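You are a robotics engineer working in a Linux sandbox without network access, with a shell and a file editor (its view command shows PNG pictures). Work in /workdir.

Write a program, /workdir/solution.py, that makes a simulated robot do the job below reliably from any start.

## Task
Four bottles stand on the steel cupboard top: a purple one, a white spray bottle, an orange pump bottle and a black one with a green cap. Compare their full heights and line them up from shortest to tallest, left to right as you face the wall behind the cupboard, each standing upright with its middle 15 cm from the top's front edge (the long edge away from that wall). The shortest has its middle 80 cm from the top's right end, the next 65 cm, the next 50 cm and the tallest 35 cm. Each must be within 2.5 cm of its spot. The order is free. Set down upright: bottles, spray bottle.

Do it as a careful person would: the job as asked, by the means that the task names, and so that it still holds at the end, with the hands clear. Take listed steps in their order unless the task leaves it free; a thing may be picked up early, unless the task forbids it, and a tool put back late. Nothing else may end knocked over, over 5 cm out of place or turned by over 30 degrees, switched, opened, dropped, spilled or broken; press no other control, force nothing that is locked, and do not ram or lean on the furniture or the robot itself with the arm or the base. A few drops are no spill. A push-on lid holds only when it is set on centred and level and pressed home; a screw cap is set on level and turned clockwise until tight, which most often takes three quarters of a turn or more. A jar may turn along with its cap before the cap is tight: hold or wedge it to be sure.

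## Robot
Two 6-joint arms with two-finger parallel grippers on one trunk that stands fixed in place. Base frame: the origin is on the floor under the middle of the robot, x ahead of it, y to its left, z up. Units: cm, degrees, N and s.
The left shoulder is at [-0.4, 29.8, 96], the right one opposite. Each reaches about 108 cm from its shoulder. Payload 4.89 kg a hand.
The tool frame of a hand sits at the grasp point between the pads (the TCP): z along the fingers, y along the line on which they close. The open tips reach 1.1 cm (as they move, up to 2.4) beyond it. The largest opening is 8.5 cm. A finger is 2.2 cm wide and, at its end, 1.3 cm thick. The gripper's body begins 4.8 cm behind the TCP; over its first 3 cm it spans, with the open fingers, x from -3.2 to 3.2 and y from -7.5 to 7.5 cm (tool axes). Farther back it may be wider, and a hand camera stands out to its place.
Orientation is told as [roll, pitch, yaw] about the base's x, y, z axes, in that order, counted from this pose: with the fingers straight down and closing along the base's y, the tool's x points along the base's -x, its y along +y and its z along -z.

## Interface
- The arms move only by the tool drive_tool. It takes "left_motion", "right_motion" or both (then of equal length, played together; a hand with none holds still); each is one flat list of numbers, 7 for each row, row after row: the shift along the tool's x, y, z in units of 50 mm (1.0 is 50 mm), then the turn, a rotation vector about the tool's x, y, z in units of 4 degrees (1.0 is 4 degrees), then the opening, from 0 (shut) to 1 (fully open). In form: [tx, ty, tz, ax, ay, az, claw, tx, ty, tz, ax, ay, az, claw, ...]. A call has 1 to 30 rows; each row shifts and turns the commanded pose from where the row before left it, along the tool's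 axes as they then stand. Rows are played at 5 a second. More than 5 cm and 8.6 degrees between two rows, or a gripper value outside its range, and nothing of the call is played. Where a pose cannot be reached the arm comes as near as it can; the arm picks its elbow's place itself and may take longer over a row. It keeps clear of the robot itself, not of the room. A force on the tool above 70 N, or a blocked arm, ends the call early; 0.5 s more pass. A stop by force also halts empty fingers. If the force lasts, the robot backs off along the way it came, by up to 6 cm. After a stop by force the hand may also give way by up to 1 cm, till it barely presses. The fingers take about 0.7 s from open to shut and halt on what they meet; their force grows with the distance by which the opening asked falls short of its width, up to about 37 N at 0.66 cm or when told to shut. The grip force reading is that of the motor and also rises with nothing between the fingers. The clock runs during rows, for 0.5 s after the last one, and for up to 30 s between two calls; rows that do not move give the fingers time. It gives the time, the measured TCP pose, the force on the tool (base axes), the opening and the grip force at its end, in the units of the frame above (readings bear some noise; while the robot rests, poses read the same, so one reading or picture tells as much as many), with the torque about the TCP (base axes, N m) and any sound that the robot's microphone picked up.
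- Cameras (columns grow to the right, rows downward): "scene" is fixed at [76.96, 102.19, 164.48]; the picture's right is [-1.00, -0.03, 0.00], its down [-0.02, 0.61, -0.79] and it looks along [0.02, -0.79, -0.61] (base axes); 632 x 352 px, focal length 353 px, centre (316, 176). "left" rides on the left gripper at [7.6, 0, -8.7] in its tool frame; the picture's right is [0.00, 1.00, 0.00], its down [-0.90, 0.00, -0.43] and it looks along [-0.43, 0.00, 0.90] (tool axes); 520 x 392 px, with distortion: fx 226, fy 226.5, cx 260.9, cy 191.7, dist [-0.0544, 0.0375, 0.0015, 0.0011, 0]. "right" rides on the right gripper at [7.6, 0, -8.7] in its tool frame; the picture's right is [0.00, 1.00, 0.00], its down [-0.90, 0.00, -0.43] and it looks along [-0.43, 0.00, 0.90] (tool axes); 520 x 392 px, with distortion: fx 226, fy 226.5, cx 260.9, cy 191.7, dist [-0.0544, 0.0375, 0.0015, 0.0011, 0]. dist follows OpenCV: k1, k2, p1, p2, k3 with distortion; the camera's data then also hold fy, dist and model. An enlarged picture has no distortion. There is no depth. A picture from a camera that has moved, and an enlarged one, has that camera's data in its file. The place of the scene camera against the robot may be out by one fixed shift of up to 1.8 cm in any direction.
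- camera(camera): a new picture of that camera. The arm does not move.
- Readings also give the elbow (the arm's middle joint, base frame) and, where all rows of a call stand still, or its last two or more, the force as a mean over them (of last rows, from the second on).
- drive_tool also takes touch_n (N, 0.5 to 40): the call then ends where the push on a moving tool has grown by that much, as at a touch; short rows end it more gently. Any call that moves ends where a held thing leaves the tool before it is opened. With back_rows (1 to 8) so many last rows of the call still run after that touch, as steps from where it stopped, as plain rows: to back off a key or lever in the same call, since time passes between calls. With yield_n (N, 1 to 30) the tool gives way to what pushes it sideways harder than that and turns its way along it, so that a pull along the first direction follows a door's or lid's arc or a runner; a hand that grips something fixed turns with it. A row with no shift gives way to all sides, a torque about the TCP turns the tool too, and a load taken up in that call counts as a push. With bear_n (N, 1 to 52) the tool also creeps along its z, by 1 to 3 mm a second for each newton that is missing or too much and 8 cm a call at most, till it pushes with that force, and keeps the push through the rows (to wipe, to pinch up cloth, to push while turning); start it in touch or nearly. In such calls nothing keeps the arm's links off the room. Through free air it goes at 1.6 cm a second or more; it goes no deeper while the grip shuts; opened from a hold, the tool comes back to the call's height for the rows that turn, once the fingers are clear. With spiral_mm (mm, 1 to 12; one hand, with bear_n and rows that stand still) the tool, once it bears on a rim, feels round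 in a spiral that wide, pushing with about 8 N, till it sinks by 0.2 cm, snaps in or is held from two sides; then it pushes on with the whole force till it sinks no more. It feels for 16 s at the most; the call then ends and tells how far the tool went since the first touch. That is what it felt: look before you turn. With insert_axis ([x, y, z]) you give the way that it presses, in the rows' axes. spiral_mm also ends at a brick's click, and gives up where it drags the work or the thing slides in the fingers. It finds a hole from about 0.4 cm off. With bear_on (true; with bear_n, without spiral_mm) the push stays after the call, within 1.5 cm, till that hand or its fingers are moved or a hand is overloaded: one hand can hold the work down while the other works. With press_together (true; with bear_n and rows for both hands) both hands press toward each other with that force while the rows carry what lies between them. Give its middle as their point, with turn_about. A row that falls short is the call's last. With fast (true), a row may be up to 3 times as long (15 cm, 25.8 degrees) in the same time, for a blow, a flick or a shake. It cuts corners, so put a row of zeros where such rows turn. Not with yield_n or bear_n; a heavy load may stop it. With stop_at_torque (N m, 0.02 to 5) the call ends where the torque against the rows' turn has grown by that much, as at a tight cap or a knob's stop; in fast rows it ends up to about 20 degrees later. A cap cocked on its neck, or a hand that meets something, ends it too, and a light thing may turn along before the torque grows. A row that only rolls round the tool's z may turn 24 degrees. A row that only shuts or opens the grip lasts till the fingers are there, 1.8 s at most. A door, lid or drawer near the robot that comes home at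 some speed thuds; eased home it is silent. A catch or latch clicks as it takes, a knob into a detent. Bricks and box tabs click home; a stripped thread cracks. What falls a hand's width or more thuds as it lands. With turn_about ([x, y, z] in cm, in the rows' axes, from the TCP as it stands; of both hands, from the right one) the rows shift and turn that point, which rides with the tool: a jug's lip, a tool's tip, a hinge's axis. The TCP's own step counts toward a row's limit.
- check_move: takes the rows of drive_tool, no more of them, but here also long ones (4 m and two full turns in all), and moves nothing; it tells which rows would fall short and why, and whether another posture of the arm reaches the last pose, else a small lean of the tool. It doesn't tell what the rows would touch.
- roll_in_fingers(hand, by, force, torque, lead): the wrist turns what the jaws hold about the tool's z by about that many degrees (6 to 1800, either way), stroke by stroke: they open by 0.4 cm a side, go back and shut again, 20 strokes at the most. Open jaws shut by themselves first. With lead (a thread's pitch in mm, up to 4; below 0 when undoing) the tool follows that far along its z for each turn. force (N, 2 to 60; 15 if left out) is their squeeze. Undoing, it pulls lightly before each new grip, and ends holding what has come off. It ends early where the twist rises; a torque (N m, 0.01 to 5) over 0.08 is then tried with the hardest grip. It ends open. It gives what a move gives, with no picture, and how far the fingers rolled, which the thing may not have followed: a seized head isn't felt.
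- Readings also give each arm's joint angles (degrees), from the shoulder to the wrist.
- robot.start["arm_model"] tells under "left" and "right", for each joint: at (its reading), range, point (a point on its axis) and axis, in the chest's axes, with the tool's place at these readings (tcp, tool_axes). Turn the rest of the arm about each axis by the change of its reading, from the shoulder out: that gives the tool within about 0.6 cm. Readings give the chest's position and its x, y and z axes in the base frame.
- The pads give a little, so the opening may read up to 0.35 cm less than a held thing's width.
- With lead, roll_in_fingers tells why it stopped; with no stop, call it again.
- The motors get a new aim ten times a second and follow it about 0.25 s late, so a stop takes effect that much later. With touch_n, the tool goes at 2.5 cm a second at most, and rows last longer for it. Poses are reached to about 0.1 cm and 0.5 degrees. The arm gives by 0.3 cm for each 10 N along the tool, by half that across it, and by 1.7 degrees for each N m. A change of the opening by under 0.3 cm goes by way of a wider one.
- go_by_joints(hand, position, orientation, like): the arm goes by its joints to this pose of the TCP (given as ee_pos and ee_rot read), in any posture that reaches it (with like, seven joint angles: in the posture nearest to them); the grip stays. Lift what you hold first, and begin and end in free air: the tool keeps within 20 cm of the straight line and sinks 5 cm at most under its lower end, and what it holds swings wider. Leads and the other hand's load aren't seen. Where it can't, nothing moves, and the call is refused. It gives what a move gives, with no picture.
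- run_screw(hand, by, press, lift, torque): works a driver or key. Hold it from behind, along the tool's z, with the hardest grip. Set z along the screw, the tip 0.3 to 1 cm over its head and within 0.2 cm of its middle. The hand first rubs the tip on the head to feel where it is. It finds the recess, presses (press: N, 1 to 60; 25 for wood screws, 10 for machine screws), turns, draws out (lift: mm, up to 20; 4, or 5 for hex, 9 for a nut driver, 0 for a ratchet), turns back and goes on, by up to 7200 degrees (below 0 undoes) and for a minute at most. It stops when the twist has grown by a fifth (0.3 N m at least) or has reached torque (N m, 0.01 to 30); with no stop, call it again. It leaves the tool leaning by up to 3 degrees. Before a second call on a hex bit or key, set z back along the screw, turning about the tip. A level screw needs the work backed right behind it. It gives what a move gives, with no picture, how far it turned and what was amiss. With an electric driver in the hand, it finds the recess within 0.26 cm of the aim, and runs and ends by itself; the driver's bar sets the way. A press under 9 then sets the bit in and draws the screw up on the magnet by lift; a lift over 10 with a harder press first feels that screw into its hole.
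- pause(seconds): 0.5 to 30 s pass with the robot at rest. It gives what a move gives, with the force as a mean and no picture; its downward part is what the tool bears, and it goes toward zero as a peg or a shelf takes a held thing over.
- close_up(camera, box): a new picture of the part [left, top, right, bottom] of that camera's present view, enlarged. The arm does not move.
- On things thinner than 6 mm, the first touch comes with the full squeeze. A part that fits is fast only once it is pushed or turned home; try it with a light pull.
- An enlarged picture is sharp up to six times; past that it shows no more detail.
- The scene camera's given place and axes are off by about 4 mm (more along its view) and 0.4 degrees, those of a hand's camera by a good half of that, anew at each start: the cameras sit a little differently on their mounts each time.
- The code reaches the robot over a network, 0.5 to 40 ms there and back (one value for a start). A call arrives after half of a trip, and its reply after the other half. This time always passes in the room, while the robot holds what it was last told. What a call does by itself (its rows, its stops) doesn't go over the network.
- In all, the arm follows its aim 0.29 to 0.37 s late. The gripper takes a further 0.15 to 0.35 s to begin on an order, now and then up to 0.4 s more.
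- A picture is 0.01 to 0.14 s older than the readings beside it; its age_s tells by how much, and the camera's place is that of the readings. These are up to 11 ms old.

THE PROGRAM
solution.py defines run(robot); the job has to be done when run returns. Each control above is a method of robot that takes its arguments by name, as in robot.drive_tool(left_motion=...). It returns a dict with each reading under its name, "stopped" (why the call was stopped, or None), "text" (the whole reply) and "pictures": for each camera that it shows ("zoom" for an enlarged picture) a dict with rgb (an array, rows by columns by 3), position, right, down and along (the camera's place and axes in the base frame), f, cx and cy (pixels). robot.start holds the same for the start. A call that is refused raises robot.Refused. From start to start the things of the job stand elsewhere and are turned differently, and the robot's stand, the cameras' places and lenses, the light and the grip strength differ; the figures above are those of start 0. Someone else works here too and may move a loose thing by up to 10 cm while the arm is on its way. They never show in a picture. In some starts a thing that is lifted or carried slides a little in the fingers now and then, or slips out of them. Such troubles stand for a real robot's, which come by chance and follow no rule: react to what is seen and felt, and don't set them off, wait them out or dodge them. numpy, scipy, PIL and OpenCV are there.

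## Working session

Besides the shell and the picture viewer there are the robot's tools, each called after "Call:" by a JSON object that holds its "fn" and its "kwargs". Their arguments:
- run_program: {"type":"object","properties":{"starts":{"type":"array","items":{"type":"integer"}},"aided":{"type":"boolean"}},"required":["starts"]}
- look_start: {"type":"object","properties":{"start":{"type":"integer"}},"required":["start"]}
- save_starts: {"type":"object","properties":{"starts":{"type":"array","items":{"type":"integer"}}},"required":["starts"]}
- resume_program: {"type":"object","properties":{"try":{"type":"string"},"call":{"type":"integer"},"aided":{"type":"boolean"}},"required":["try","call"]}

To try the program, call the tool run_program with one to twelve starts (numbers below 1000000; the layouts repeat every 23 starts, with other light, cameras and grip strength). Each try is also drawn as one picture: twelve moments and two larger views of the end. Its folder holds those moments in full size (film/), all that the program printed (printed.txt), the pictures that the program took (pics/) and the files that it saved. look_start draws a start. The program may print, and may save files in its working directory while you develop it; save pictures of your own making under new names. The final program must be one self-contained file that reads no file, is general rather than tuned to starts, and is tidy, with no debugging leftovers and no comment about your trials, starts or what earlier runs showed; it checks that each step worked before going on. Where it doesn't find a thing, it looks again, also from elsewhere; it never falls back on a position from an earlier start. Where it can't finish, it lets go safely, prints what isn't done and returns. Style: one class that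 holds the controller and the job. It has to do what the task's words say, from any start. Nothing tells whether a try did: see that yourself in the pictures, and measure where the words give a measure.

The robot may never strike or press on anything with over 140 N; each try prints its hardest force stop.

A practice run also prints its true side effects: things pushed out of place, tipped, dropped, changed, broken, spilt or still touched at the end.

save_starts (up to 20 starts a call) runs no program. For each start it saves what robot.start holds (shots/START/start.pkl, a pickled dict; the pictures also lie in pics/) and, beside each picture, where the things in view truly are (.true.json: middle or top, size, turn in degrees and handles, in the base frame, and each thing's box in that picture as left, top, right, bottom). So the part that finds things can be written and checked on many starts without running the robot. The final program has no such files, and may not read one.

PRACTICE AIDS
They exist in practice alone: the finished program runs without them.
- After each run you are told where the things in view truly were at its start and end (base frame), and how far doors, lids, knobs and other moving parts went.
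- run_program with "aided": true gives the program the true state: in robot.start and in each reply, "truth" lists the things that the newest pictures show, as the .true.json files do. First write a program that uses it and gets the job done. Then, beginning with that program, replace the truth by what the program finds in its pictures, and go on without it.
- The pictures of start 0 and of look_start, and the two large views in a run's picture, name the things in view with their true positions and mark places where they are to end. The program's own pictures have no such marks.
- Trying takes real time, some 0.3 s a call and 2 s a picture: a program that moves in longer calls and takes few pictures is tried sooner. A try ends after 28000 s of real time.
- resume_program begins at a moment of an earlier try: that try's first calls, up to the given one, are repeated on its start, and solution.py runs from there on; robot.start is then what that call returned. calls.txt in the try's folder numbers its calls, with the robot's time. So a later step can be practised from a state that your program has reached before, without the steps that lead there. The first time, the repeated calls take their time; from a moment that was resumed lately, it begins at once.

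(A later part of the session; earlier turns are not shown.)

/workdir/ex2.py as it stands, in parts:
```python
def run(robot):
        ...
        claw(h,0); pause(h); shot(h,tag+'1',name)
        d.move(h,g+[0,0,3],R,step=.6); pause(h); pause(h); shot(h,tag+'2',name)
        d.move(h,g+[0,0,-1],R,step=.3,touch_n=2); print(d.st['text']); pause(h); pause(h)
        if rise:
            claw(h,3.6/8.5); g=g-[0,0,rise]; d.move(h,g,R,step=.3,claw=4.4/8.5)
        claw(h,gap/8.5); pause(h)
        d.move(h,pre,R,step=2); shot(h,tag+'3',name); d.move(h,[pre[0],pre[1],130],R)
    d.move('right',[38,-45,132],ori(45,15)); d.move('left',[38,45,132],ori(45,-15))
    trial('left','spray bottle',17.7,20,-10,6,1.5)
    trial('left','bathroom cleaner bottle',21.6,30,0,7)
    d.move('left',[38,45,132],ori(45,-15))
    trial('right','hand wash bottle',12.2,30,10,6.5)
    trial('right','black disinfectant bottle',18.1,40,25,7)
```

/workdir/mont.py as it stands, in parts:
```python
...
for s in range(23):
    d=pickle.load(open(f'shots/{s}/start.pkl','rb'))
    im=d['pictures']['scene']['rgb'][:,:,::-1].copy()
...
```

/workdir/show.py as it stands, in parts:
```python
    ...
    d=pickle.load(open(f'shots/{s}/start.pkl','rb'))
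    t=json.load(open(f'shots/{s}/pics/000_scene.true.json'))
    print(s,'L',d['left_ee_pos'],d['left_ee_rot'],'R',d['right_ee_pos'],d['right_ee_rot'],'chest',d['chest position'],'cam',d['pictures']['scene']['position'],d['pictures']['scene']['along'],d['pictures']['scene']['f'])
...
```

View /workdir/v/a.png

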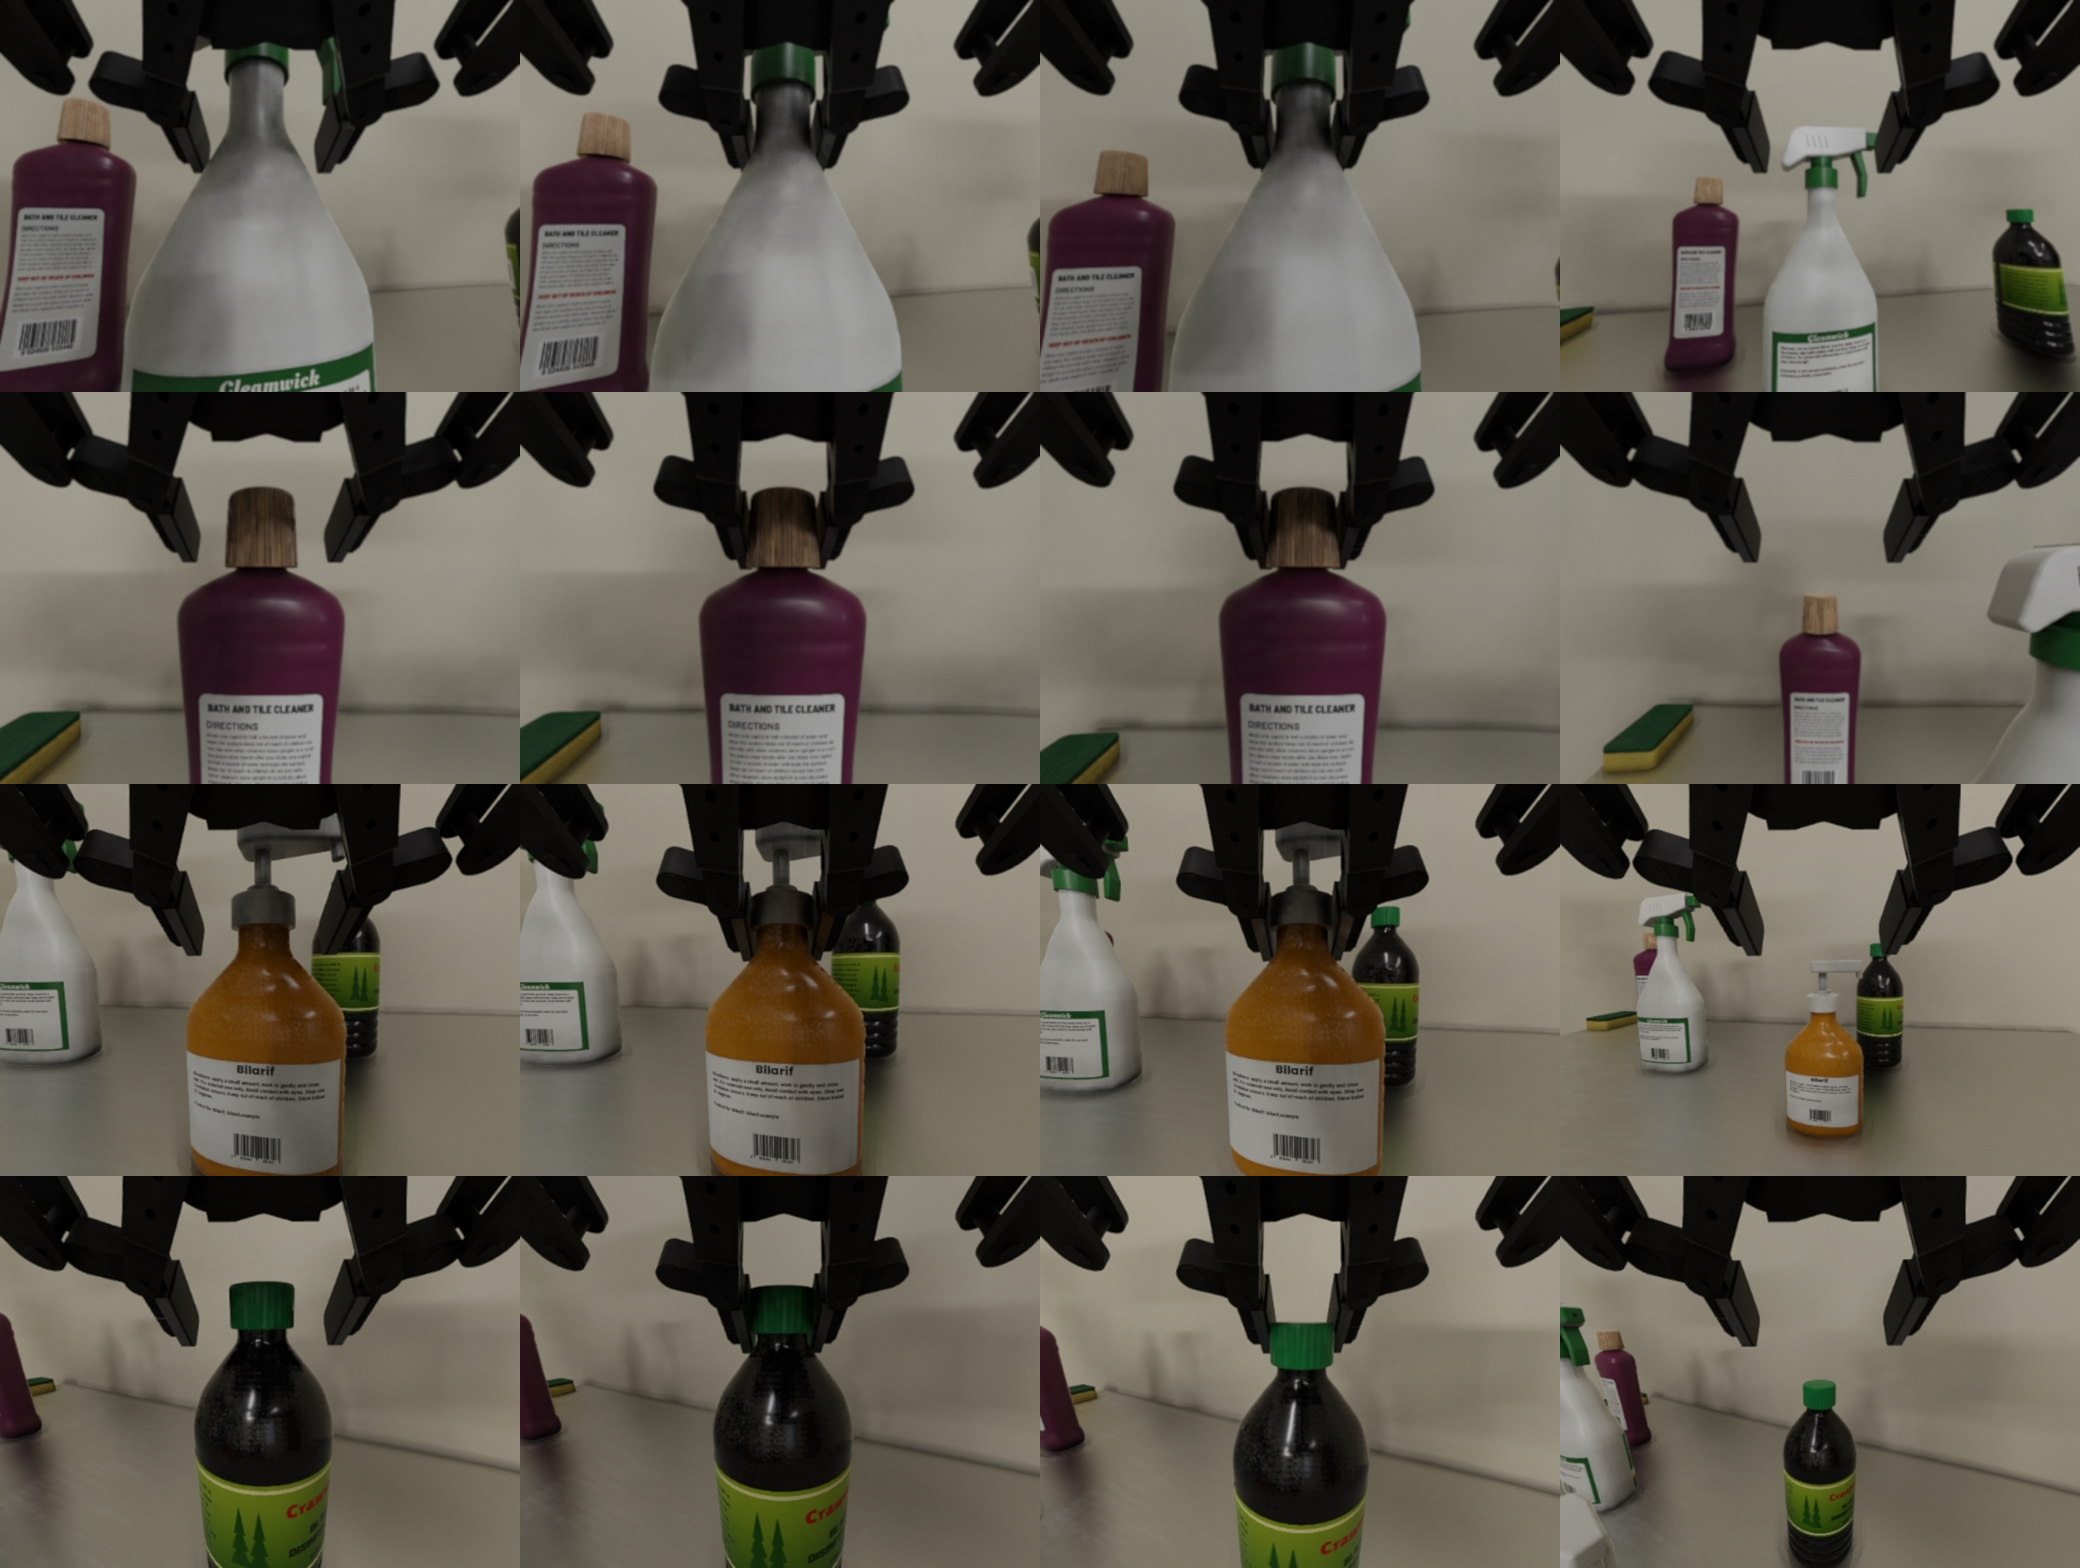

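View /workdir/v/b.png

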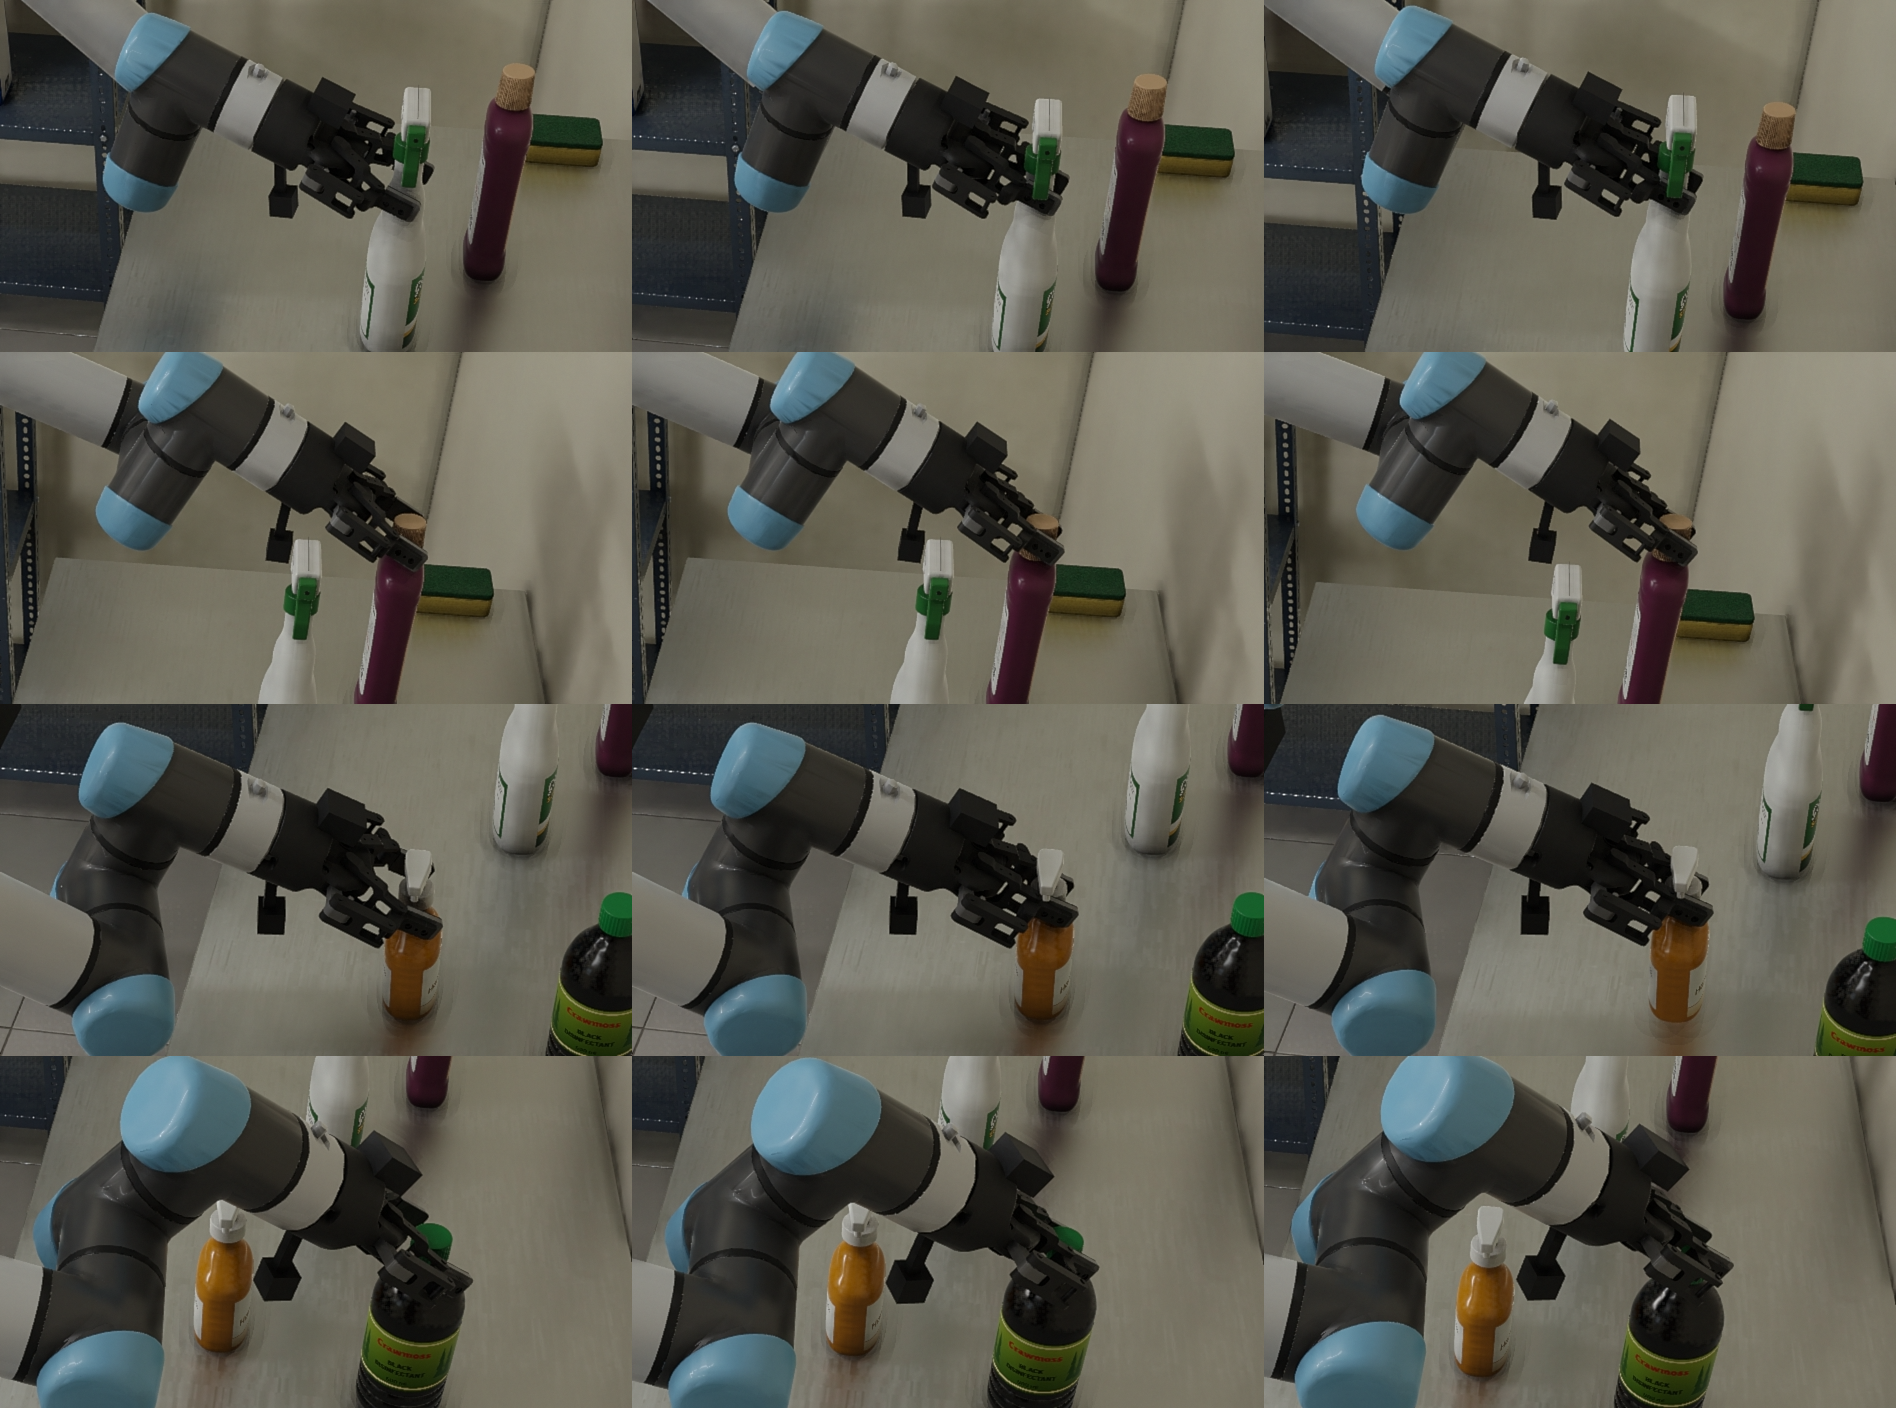

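```bash
mkdir -p /workdir/src && cd /workdir && cat > src/a_head.py <<'E'
"""Line up four bottles on the cupboard top, from shortest to tallest.

Lengths are in cm and angles in degrees, in the base frame.
A hand's pose is (x, y, z, tilt, yaw, gap): the fingers point tilt below the horizon and close sideways.
A thing's place is (x, y, yaw); at yaw 0 its broad side faces the robot and its nozzle points right.
"""
import heapq
import itertools

import cv2
import numpy as np
from scipy import optimize, sparse
from scipy.sparse.csgraph import dijkstra
from scipy.spatial.transform import Rotation

SPOTS_FROM_RIGHT = (80.0, 65.0, 50.0, 35.0)
SPOT_FROM_FRONT = 15.0

SIDE = {"left": 1.0, "right": -1.0}
OPEN = 8.5
LIFT = 3.5
TRAVEL_HEIGHT = 40.0
GRID = 3.0
YAWS = np.arange(-50.0, 51.0, 10.0)

# hull: upright prisms (height, from, to, radius) round a stretch of the broad axis, for keeping clear.
# grips: tilt of the hand -> height of the TCP.  neck: width between the shut fingers.
# gap, dip: opening on the way in, and how much lower the fingers pass (under a trigger).
# nozzle: the angles between hand and nozzle at which the fingers stay off the pump or trigger.
THINGS = {
    "pump": dict(
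        hull=[(9.5, -1.4, 1.4, 2.6), (16.6, -2.8, 0.0, 1.6)],
        grips={33: 12.2, 23: 12.1}, neck=3.0, gap=7.0, dip=0.0, nozzle=(40, 111)),
    "black": dict(
        hull=[(15.5, 0.0, 0.0, 3.7), (19.5, 0.0, 0.0, 2.0)],
        grips={32: 18.3, 45: 18.6, 58: 18.9, 20: 18.1}, neck=3.1, gap=7.5, dip=0.0, nozzle=(0, 180)),
    "purple": dict(
        hull=[(19.5, -1.8, 1.8, 2.3), (23.4, 0.0, 0.0, 1.8)],
        grips={32: 21.5, 45: 21.8, 58: 22.1, 20: 21.3}, neck=3.5, gap=7.5, dip=0.0, nozzle=(0, 180)),
    "spray": dict(
        hull=[(14.5, -2.4, 2.4, 2.9), (27.1, -4.2, 2.6, 1.6)],
        grips={22: 19.1, 12: 19.2}, neck=2.8, gap=6.4, dip=1.3, nozzle=(59, 106)),
    "sponge": dict(
        hull=[(3.5, -2.0, 2.0, 4.0)]),
}
BOTTLES = [name for name, thing in THINGS.items() if "grips" in thing]
E
cat > src/c_arm.py <<'E'
    # ---------------------------------------------------------------- the arm's body

    @staticmethod
    def tool_axes(poses):
        """The tool's x, y and z, as columns, for one pose or many."""
        tilt, yaw = np.radians(poses[..., 3]), np.radians(poses[..., 4])
        z = np.stack([np.cos(tilt) * np.cos(yaw), np.cos(tilt) * np.sin(yaw), -np.sin(tilt)], -1)
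        y = np.stack([-np.sin(yaw), np.cos(yaw), np.zeros_like(yaw)], -1)
        return np.stack([np.cross(y, z), y, z], -1)

    def read_links(self, hand):
        """The shoulder's place and the links' lengths, from the robot's model of itself."""
        model = self.robot.start["arm_model"][hand]
        point, axis = np.array(model["point"]), np.array(model["axis"])

        def apart(a, b, about):
            return np.linalg.norm(np.cross(point[b] - point[a], axis[about]))

        return dict(shoulder=point[0] + self.robot.start["chest position"],
                    upper=apart(1, 3, 1), fore=apart(3, 4, 1), wrist=apart(5, 6, 6),
                    offset=abs((point[5] - point[0]) @ axis[1]),
                    tool=abs((model["tcp"] - point[5]) @ axis[6]))

    def arm_balls(self, hand, poses):
        """Balls (centres, radii) that cover hand and arm, and how much reach is to spare, at each pose."""
        links, axes = self.links[hand], self.tool_axes(poses)
        tcp, z = poses[:, :3], axes[:, :, 2]
        wrist = tcp - links["tool"] * z
        out = wrist - links["shoulder"]
        lean = np.arcsin(np.minimum(links["offset"] / np.hypot(out[:, 0], out[:, 1]), 1.0))
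        swing = np.arctan2(out[:, 1], out[:, 0]) + SIDE[hand] * lean
        ahead = np.stack([np.cos(swing), np.sin(swing), np.zeros_like(swing)], -1)
        across = np.cross([0.0, 0.0, 1.0], ahead)
        up = np.cross(z, across)
        bend = np.linalg.norm(up, axis=1)
        up /= bend[:, None] + 1e-9
        knuckle = wrist - links["wrist"] * up
        outward = SIDE[hand] * across
        fore_end = knuckle + links["offset"] * outward
        far = np.sum((fore_end - links["shoulder"]) * ahead, 1)
        high = fore_end[:, 2] - links["shoulder"][2]
        span = np.hypot(far, high)
        cosine = (span ** 2 + links["upper"] ** 2 - links["fore"] ** 2) / (2 * span * links["upper"])
        rise = (np.arctan2(high, far) + np.arccos(np.clip(cosine, -1, 1)))[:, None]
        elbow = links["shoulder"] + links["upper"] * (np.cos(rise) * ahead + np.sin(rise) * [0.0, 0.0, 1.0])
        spare = np.min([links["upper"] + links["fore"] - 0.6 - span, span - 24.0, far - 12.0,
                        30.0 * (bend - 0.5)], 0)

        balls = [(tcp + axes @ at, radius) for at, radius in (
            ((0, 0, -7.5), 3.9), ((0, 0, -11.5), 4.1), ((0, 0, -15.5), 4.2), ((0, 0, -20), 4.4),
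            ((7.9, 0, -9.6), 2.4), ((5.5, 0, -11.5), 1.8), ((-4.5, 0, -9.5), 2.8))]
        half = poses[:, 5:6] / 2
        for way in (axes[:, :, 1], -axes[:, :, 1]):
            balls += [(tcp + (half + 0.6) * way + 0.9 * z, 1.4), (tcp + (half + 0.9) * way - 1.4 * z, 1.6),
                      (tcp + (0.8 * half + 2.2) * way - 3.8 * z, 2.2), (tcp + 4.8 * way - 7.0 * z, 2.6)]
        balls += [(wrist, 4.8), (wrist - 2.5 * z, 4.5), ((wrist + knuckle) / 2, 4.4), (knuckle, 4.8),
                  (knuckle - 2.5 * up, 4.5), (fore_end + 2.5 * outward, 4.5), (elbow, 6.5)]
        balls += [(knuckle + (fore_end - knuckle) * part, 4.5) for part in (0.33, 0.66, 1.0)]
        balls += [(fore_end + (elbow - fore_end) * part, 4.6) for part in np.arange(1, 8) / 8]
        centres = np.stack([centre for centre, _ in balls], 1).astype(np.float32)
        return centres, np.float32([radius for _, radius in balls]), spare

    def distance(self, centres, radii, name, place):
        """For each set of balls, its least distance from a thing that stands at the place."""
        cos, sin = float(np.cos(np.radians(place[2]))), float(np.sin(np.radians(place[2])))
        x, y = centres[..., 0] - float(place[0]), centres[..., 1] - float(place[1])
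        deep, broad = cos * x + sin * y, cos * y - sin * x
        least = np.inf
        for height, start, end, radius in THINGS[name]["hull"]:
            beside = np.hypot(deep, broad - np.clip(broad, start, end)) - radius
            above = centres[..., 2] - float(self.top + height)
            gap = np.where(above > 0, np.hypot(np.maximum(beside, 0), above), beside)
            least = np.minimum(least, (gap - radii).min(-1))
        return least

    def body(self, hand, poses, load=None):
        """The balls of the arm and of its load (name, yaw in the hand), and their room to move in."""
        centres, radii, spare = self.arm_balls(hand, poses)
        over_top = self.from_front(centres) > -radii
        floor = np.where(over_top, centres[..., 2] - radii - self.top + 1.5, np.inf).min(1)
        other_arm = np.where(centres[..., 0] < 60, SIDE[hand] * centres[..., 1] + 42 - radii, np.inf).min(1)
        room = np.where(spare > 0, np.min([floor, other_arm, 2.5 + spare], 0), -1.0)
        if load:
            _, start, end, radius = THINGS[load[0]]["hull"][0]
            yaw = np.radians(poses[:, 4] + load[1])
            broad = np.stack([-np.sin(yaw), np.cos(yaw)], -1)
            foot = np.full((len(poses), 3, 3), self.top, np.float32)
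            foot[..., :2] = poses[:, None, :2] + np.array([start, 0, end])[:, None] * broad[:, None]
            centres, radii = np.concatenate([centres, foot], 1), np.append(radii, np.float32([radius] * 3))
        return centres, radii, room

    def clearance(self, hand, poses, others, load=None):
        centres, radii, room = self.body(hand, poses, load)
        return np.min([room] + [self.distance(centres, radii, *other) for other in others.items()], 0)

E
cat > src/d_plan.py <<'E'
    # ---------------------------------------------------------------- planning

    def from_front(self, points):
        return (points[..., :2] - self.corner) @ self.inward

    def from_right(self, points):
        return (points[..., :2] - self.corner) @ self.leftward

    def spot(self, from_right, from_front=SPOT_FROM_FRONT):
        x, y = self.corner + from_right * self.leftward + from_front * self.inward
        return x, y, 0.0

    @staticmethod
    def sample(path, step=1.5):
        """Poses along a path of poses, evenly spaced within each leg."""
        poses = [path[0][None]]
        for a, b in zip(path, path[1:]):
            count = int(max(np.linalg.norm((b - a)[:3]), 0.4 * np.abs(b - a)[3:5].max()) / step) + 1
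            poses.append(np.linspace(a, b, count + 1)[1:])
        return np.concatenate(poses)

    @staticmethod
    def risk(clearance):
        """The cost, for each cm of way, of passing something this closely."""
        return np.where(clearance > 0.2, 1.5 * np.maximum(4.0 - clearance, 0) ** 2 / np.maximum(clearance, 0.2), 1e4)

    def grip_pose(self, name, place, tilt, yaw, gap=None):
        thing = THINGS[name]
        return np.array([place[0], place[1], self.top + thing["grips"][tilt], tilt, yaw,
                         thing["neck"] if gap is None else gap])

    def way_in(self, hand, name, place, tilt, yaw, run_up):
        """From the survey pose across at a safe height, down, and along the fingers to the bottle's neck."""
        entry = self.grip_pose(name, place, tilt, yaw, THINGS[name]["gap"])
        entry[2] -= THINGS[name]["dip"]
        standoff = entry.copy()
        standoff[:3] -= run_up * self.tool_axes(entry)[:, 2]
        above = standoff.copy()
        above[2] = max(above[2], self.top + TRAVEL_HEIGHT)
        return [self.survey_pose(hand), above, standoff, entry]

    def best_way_in(self, hand, name, place, tilt, yaw, others):
        """(cost, run-up) of the cheapest way in. A long run-up keeps the bottle in the hand camera's view."""
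        ways = []
        for run_up, extra in ((22.0, 0.0), (15.0, 5.0), (9.0, 25.0)):
            key = (hand, name, place, tilt, yaw, run_up)
            if key not in self.cache:
                self.cache[key] = self.body(hand, self.sample(self.way_in(*key), 2.0))
            clearance = self.cached_clearance(key, others)
            ways.append((extra + 2.0 * self.risk(clearance).sum(), run_up))
            if ways[-1][0] < extra + 5:
                break
        return min(ways)

    def cached_clearance(self, key, others):
        centres, radii, room = self.cache[key]
        for other in others.items():
            if (key, other) not in self.cache:
                self.cache[key, other] = self.distance(centres, radii, *other)
        return np.min([room] + [self.cache[key, other] for other in others.items()], 0)

    def grid(self, name, place):
        """Nodes (x, y, yaw) over the top through the bottle's place, and the steps between neighbours."""
        key = ("grid", name, place)
        if key not in self.cache:
            here = np.array(place[:2])
            deep, along = self.from_front(here), self.from_right(here)
            rows = np.arange(min(0, np.ceil((6 - deep) / GRID)), max(0, (42 - deep) // GRID) + 1)
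            columns = np.arange(min(0, np.ceil((7 - along) / GRID)), max(0, (self.length - 7 - along) // GRID) + 1)
            row, column, yaw = np.meshgrid(rows, columns, YAWS, indexing="ij")
            points = here + GRID * (row[..., None] * self.inward + column[..., None] * self.leftward)
            index = np.arange(row.size).reshape(row.shape)
            pairs = [(index[:-1], index[1:]), (index[:, :-1], index[:, 1:]), (index[..., :-1], index[..., 1:]),
                     (index[:-1, :-1], index[1:, 1:]), (index[:-1, 1:], index[1:, :-1])]
            lengths = [GRID, GRID, 2.0, GRID * 2 ** 0.5, GRID * 2 ** 0.5]
            self.cache[key] = (np.column_stack([points.reshape(-1, 2), yaw.ravel()]),
                               np.concatenate([a.ravel() for a, _ in pairs]),
                               np.concatenate([b.ravel() for _, b in pairs]),
                               np.concatenate([np.full(a.size, n) for (a, _), n in zip(pairs, lengths)]))
        return self.cache[key]

    def carry_ways(self, hand, name, place, tilt, yaw, others):
        """The cheapest low carry from the bottle's place to every node: (poses, costs, predecessors)."""
        nodes, a, b, lengths = self.grid(name, place)
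        poses = np.tile(self.grip_pose(name, place, tilt, yaw), (len(nodes), 1))
        poses[:, [0, 1, 4]] = nodes
        poses[:, 2] += LIFT
        key = ("carry", hand, name, place, tilt, yaw)
        if key not in self.cache:
            self.cache[key] = self.body(hand, poses, (name, place[2] - yaw))
        rate = 1.0 + self.risk(self.cached_clearance(key, others))
        graph = sparse.csr_matrix((lengths * (rate[a] + rate[b]) / 2, (a, b)), (len(nodes), len(nodes)))
        first = np.abs(nodes - [place[0], place[1], yaw]).sum(1).argmin()
        return (poses, *dijkstra(graph, directed=False, indices=first, return_predecessors=True))

    def best_move(self, name, places, target):
        """The cheapest choice of hand, grip and carry that takes a bottle to the target, or None."""
        place, thing = places[name], THINGS[name]
        others = {other: at for other, at in places.items() if other != name}
        options = []
        for hand, (rank, tilt) in itertools.product(SIDE, enumerate(thing["grips"])):
            for yaw in YAWS:
                nozzle = abs((place[2] - 90 - yaw + 180) % 360 - 180)
                if thing["nozzle"][0] <= nozzle <= thing["nozzle"][1] and (name, hand, tilt, yaw) not in self.barred:
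                    cost, run_up = self.best_way_in(hand, name, place, tilt, yaw, others)
                    options.append((cost + 6.0 * rank + 0.3 * abs(yaw), hand, tilt, yaw, run_up))
        straight = np.hypot(target[0] - place[0], target[1] - place[1])
        best = dict(cost=3000.0)
        for cost_in, hand, tilt, yaw, run_up in sorted(options):
            if cost_in + straight >= best["cost"]:
                break
            endings = []
            for end_yaw in YAWS:
                cost, run_out = self.best_way_in(hand, name, target, tilt, end_yaw, others)
                turn = abs(end_yaw - yaw)
                endings.append((cost_in + cost + 0.5 * turn + 3.0 * max(turn - 20, 0), end_yaw, run_out))
            if min(endings)[0] + straight >= best["cost"]:
                continue
            poses, costs, before = self.carry_ways(hand, name, place, tilt, yaw, others)
            for cost, end_yaw, run_out in endings:
                node = np.abs(poses[:, [0, 1, 4]] - [target[0], target[1], end_yaw]).sum(1).argmin()
                end = self.grip_pose(name, target, tilt, end_yaw)
                cost += costs[node]
                if cost < best["cost"]:
                    cost += 5.0 * self.risk(self.clearance(hand, end[None], others, (name, place[2] - yaw)))[0]
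                if cost < best["cost"]:
                    way = []
                    while node >= 0:
                        way.insert(0, poses[node])
                        node = before[node]
                    best = dict(cost=cost, name=name, hand=hand, tilt=tilt, yaw=yaw, run_up=run_up,
                                target=target, run_out=run_out, carry=way + [end + [0, 0, LIFT, 0, 0, 0]])
        return best if "name" in best else None

    def plan(self, pending):
        """The cheapest series of moves that takes the pending bottles to their spots.

        A bottle that is in the way may first be set aside. If no series does it all, the one that gets farthest.
        """
        self.cache = {}
        asides = [self.spot(along, deep) for along, deep in (
            (12.0, 15.0), (self.length - 12.0, 15.0), (20.0, 33.0), (self.length / 2, 36.0), (self.length - 22.0, 30.0))]
        tick = itertools.count()
        queue = [(0.0, next(tick), 0.0, dict(self.places), tuple(pending), [], None)]
        seen, farthest = set(), (len(pending), [])
        while queue and len(seen) < 60:
            _, _, cost, places, left, moves, step = heapq.heappop(queue)
            if step:
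                name, target = step
                move = self.best_move(name, places, target)
                if move:
                    if target == self.goals[name]:
                        left = tuple(other for other in left if other != name)
                    cost += move["cost"] + (0.0 if name not in left else 150.0)
                    heapq.heappush(queue, (cost + 90.0 * len(left), next(tick), cost,
                                           {**places, name: target}, left, moves + [move], None))
                continue
            if not left:
                return moves
            if tuple(sorted(places.items())) in seen:
                continue
            seen.add(tuple(sorted(places.items())))
            if len(left) < farthest[0]:
                farthest = (len(left), moves)
            for name in left:
                targets = [(self.goals[name], -60.0)]
                if places[name] == self.places[name]:
                    targets += [(aside, 250.0) for aside in asides]
                for target, extra in targets:
                    heapq.heappush(queue, (cost + 90.0 * len(left) + extra, next(tick), cost,
                                           places, left, moves, (name, target)))
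        return farthest[1]

    def straighten(self, hand, way, others, load):
        """Replace runs of grid steps by straight legs wherever that is no dearer."""
        def cost(path):
            poses = self.sample(path, 1.0)
            steps = np.diff(poses, axis=0)
            lengths = np.linalg.norm(steps[:, :2], axis=1) + 0.2 * np.abs(steps[:, 4])
            return lengths @ (1.0 + self.risk(self.clearance(hand, poses[1:], others, load)))

        path, i = [way[0]], 0
        while i < len(way) - 1:
            i = next(j for j in range(len(way) - 1, i, -1)
                     if j == i + 1 or cost([way[i], way[j]]) <= cost(way[i:j + 1]) + 0.5)
            path.append(way[i])
        return path

E
cat > plantest.py <<'E'
import pickle, json, sys, time, numpy as np
src=open('src/a_head.py').read()+"\nclass P:\n"+open('src/c_arm.py').read()+open('src/d_plan.py').read()+'''
    def survey_pose(self, hand): return np.array([46.,22*SIDE[hand],self.top+40,48,0,OPEN])
'''
exec(src)
NAMES={'hand wash bottle':'pump','black disinfectant bottle':'black','bathroom cleaner bottle':'purple','spray bottle':'spray'}
class Rb: pass
def make(s):
    p=P(); p.robot=Rb(); p.robot.start=pickle.load(open(f'shots/{s}/start.pkl','rb'))
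    p.links={h:p.read_links(h) for h in SIDE}
    T={t['name']:t for t in json.load(open(f'shots/{s}/pics/000_scene.true.json'))['things']}
    top=T['steel cupboard top']['top']; p.top=90.; p.corner=np.array([top[0]-30.2,top[1]-60]); p.inward=np.array([1.,0]); p.leftward=np.array([0,1.]); p.length=120.
    p.places={NAMES[n]:(t['centre'][0],t['centre'][1],0.) for n,t in T.items() if n in NAMES}
    p.goals={n:p.spot(a) for n,a in zip(['pump','black','purple','spray'],SPOTS_FROM_RIGHT)}; p.barred=set()
    return p
def report(p,tag):
    t=time.time(); moves=p.plan(BOTTLES); t=time.time()-t
    places=dict(p.places); out=[]; worst=9
    for m in moves:
        n=m['name']; others={k:v for k,v in places.items() if k!=n}; load=(n,places[n][2]-m['yaw'])
        path=p.straighten(m['hand'],m['carry'],others,load)
        c1=p.clearance(m['hand'],p.sample(p.way_in(m['hand'],n,places[n],m['tilt'],m['yaw'],m['run_up'])),others).min()
        c2=p.clearance(m['hand'],p.sample(path),others,load).min()
        c3=p.clearance(m['hand'],p.sample(p.way_in(m['hand'],n,m['target'],m['tilt'],path[-1][4],m['run_out'])),others).min()
        L=sum(np.linalg.norm((b-a)[:2]) for a,b in zip(path,path[1:]))
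        worst=min(worst,c1,c2,c3)
        out.append(f"{n[:3]}{'' if m['target']==p.goals[n] else '*'} {m['hand'][0]} t{m['tilt']} y{m['yaw']:.0f}>{path[-1][4]:.0f} r{m['run_up']:.0f} L{L:.0f} c{min(c1,c2,c3):.1f}")
        places[n]=m['target']
    ok=all(places[n]==p.goals[n] for n in BOTTLES)
    print(tag,'OK' if ok else 'FAIL',f'{t:.1f}s w{worst:.1f} |',' | '.join(out), '' if ok and worst>1 else {k:tuple(np.round(v,1).tolist()) for k,v in p.places.items()},flush=True)
if __name__=='__main__':
    p=make(20); print(p.links['left'])
    for h,pose,el in (('right',[91.98,-14.91,109.89,40.4,25.2,3],[32.0,-39.17,129.58]),('left',[37.91,45.1,132.22,45.1,-15.1,7],[0.21,12.14,125.86])):
        c,r,s=p.arm_balls(h,np.array([pose])); print(c[0][r==6.5],el,s)
    for s in range(23): report(make(s),s)
E
python3 plantest.py
```

```text
{'shoulder': array([ 6.  , 41.99, 96.  ]), 'upper': np.float64(42.49928180302349), 'fore': np.float64(39.20512054730424), 'wrist': np.float64(9.999207068463031), 'offset': np.float64(13.398507), 'tool': np.float64(24.210044)}
[[ 32.28371  -39.808937 129.33214 ]] [32.0, -39.17, 129.58] [13.41500644]
[[ -0.5808364  12.441161  125.828636 ]] [0.21, 12.14, 125.86] [-11.25837553]
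0 OK 5.9s w3.5 | pum l t33 y0>0 r22 L37 c6.7 | spr r t22 y0>0 r22 L38 c5.4 | pur l t32 y0>0 r22 L65 c4.1 | bla r t58 y0>0 r22 L66 c3.5 
1 OK 4.5s w2.1 | pum l t33 y0>0 r22 L37 c8.2 | spr l t22 y-30>-30 r22 L58 c2.1 | pur l t20 y-20>-20 r22 L56 c2.7 | bla r t58 y0>0 r22 L54 c3.2 
2 OK 7.1s w1.7 | pum r t33 y20>20 r22 L82 c2.4 | spr r t22 y0>0 r22 L37 c3.4 | bla l t32 y-50>-50 r22 L28 c1.7 | pur l t45 y0>0 r22 L47 c3.9 
3 OK 17.2s w2.9 | pum l t33 y-20>-20 r22 L45 c3.5 | bla l t32 y0>0 r22 L34 c4.6 | pur* r t32 y10>10 r22 L51 c3.1 | spr r t22 y0>0 r22 L40 c2.9 | pur r t32 y0>0 r22 L44 c2.9 
4 OK 9.7s w1.7 | bla r t32 y10>10 r22 L56 c3.3 | spr l t22 y-30>-30 r22 L85 c1.7 | pum l t33 y-10>-10 r22 L47 c1.8 | pur l t32 y0>0 r22 L44 c3.1 
5 OK 4.7s w2.7 | pur l t32 y0>0 r22 L36 c8.4 | pum l t33 y0>0 r22 L51 c3.3 | spr r t22 y10>10 r22 L14 c3.7 | bla r t58 y0>0 r22 L52 c2.7 
6 OK 7.0s w2.7 | spr l t22 y0>0 r22 L10 c2.7 | pum l t33 y0>0 r22 L29 c3.2 | pur l t45 y0>0 r22 L32 c3.0 | bla r t58 y0>0 r22 L71 c3.1 
7 OK 6.1s w1.7 | pum l t33 y0>0 r22 L31 c3.6 | bla l t32 y0>0 r22 L27 c4.9 | spr l t22 y-30>-30 r9 L68 c1.7 | pur l t32 y0>0 r22 L66 c3.1 
8 OK 2.9s w2.1 | pum l t33 y0>0 r22 L21 c9.9 | bla r t32 y0>0 r22 L31 c4.9 | pur l t45 y0>0 r22 L71 c4.0 | spr l t22 y0>0 r22 L99 c2.1 
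9 OK 31.7s w1.4 | bla r t32 y0>0 r22 L34 c4.9 | pum* r t33 y0>0 r22 L20 c9.9 | spr l t22 y-20>-20 r22 L63 c1.4 | pur l t45 y0>0 r22 L51 c3.2 | pum r t33 y10>10 r22 L87 c2.7 
10 OK 5.7s w2.7 | spr l t22 y0>0 r22 L20 c6.1 | pur l t32 y0>0 r22 L50 c4.1 | pum r t33 y10>10 r22 L99 c2.7 | bla r t58 y0>0 r22 L69 c3.2 
11 OK 9.2s w3.2 | pum r t33 y10>10 r22 L55 c3.2 | spr r t22 y0>0 r22 L34 c8.0 | pur l t32 y0>0 r22 L43 c3.2 | bla r t58 y0>0 r22 L72 c3.2 
12 OK 5.0s w2.2 | pum l t33 y0>0 r22 L31 c5.5 | pur l t32 y0>0 r22 L46 c3.6 | spr l t22 y-30>-20 r22 L78 c2.7 | bla r t58 y50>50 r22 L63 c2.2 
13 OK 3.9s w2.5 | pum l t33 y0>0 r22 L15 c9.9 | pur l t32 y0>0 r22 L38 c4.6 | spr l t22 y-10>-10 r22 L82 c2.5 | bla r t58 y0>0 r22 L54 c3.1 
14 OK 4.3s w2.4 | spr r t22 y0>0 r22 L31 c8.3 | pur l t32 y0>0 r22 L33 c4.1 | bla r t58 y0>0 r22 L75 c3.1 | pum r t33 y0>0 r22 L91 c2.4 
15 OK 3.4s w1.9 | pum r t33 y10>10 r22 L67 c3.3 | spr l t22 y0>0 r22 L11 c7.4 | bla r t20 y50>50 r22 L88 c1.9 | pur l t32 y0>0 r22 L49 c2.9 
16 OK 4.8s w1.5 | pum l t33 y0>0 r22 L43 c4.9 | bla r t32 y0>0 r22 L28 c4.9 | spr l t22 y0>0 r22 L62 c1.5 | pur l t32 y0>0 r22 L58 c3.1 
17 OK 12.0s w2.4 | pum l t33 y-30>-30 r22 L33 c3.1 | bla* r t32 y0>0 r22 L14 c3.5 | spr l t22 y0>0 r22 L25 c4.7 | pur l t32 y0>0 r15 L58 c3.2 | bla r t32 y0>0 r22 L60 c2.4 
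18 OK 5.4s w2.0 | bla l t32 y0>0 r22 L43 c6.1 | spr l t22 y-10>-10 r22 L49 c2.0 | pur l t32 y0>0 r22 L40 c3.2 | pum l t33 y-50>-50 r22 L40 c2.1 
19 OK 7.2s w2.6 | pum l t33 y0>0 r22 L48 c9.1 | spr r t22 y10>10 r22 L40 c2.9 | pur l t32 y0>0 r22 L49 c4.1 | bla r t58 y0>0 r22 L63 c2.6 
20 OK 5.7s w2.3 | pum l t33 y0>0 r22 L29 c8.8 | spr l t22 y-30>-30 r22 L47 c2.3 | bla l t32 y-10>-10 r22 L30 c2.9 | pur l t32 y0>0 r22 L52 c3.1 
21 OK 12.3s w1.4 | pum l t33 y0>0 r22 L10 c9.9 | bla l t32 y0>0 r22 L29 c4.9 | pur l t45 y0>0 r22 L50 c3.4 | spr* l t22 y-30>-30 r22 L31 c1.4 | spr l t22 y0>0 r22 L84 c2.4 
22 OK 6.0s w1.1 | bla r t32 y0>0 r22 L40 c10.8 | pur l t45 y0>0 r22 L48 c3.1 | spr l t22 y-10>-10 r22 L93 c1.1 | pum l t33 y-30>-30 r22 L29 c3.7 
```

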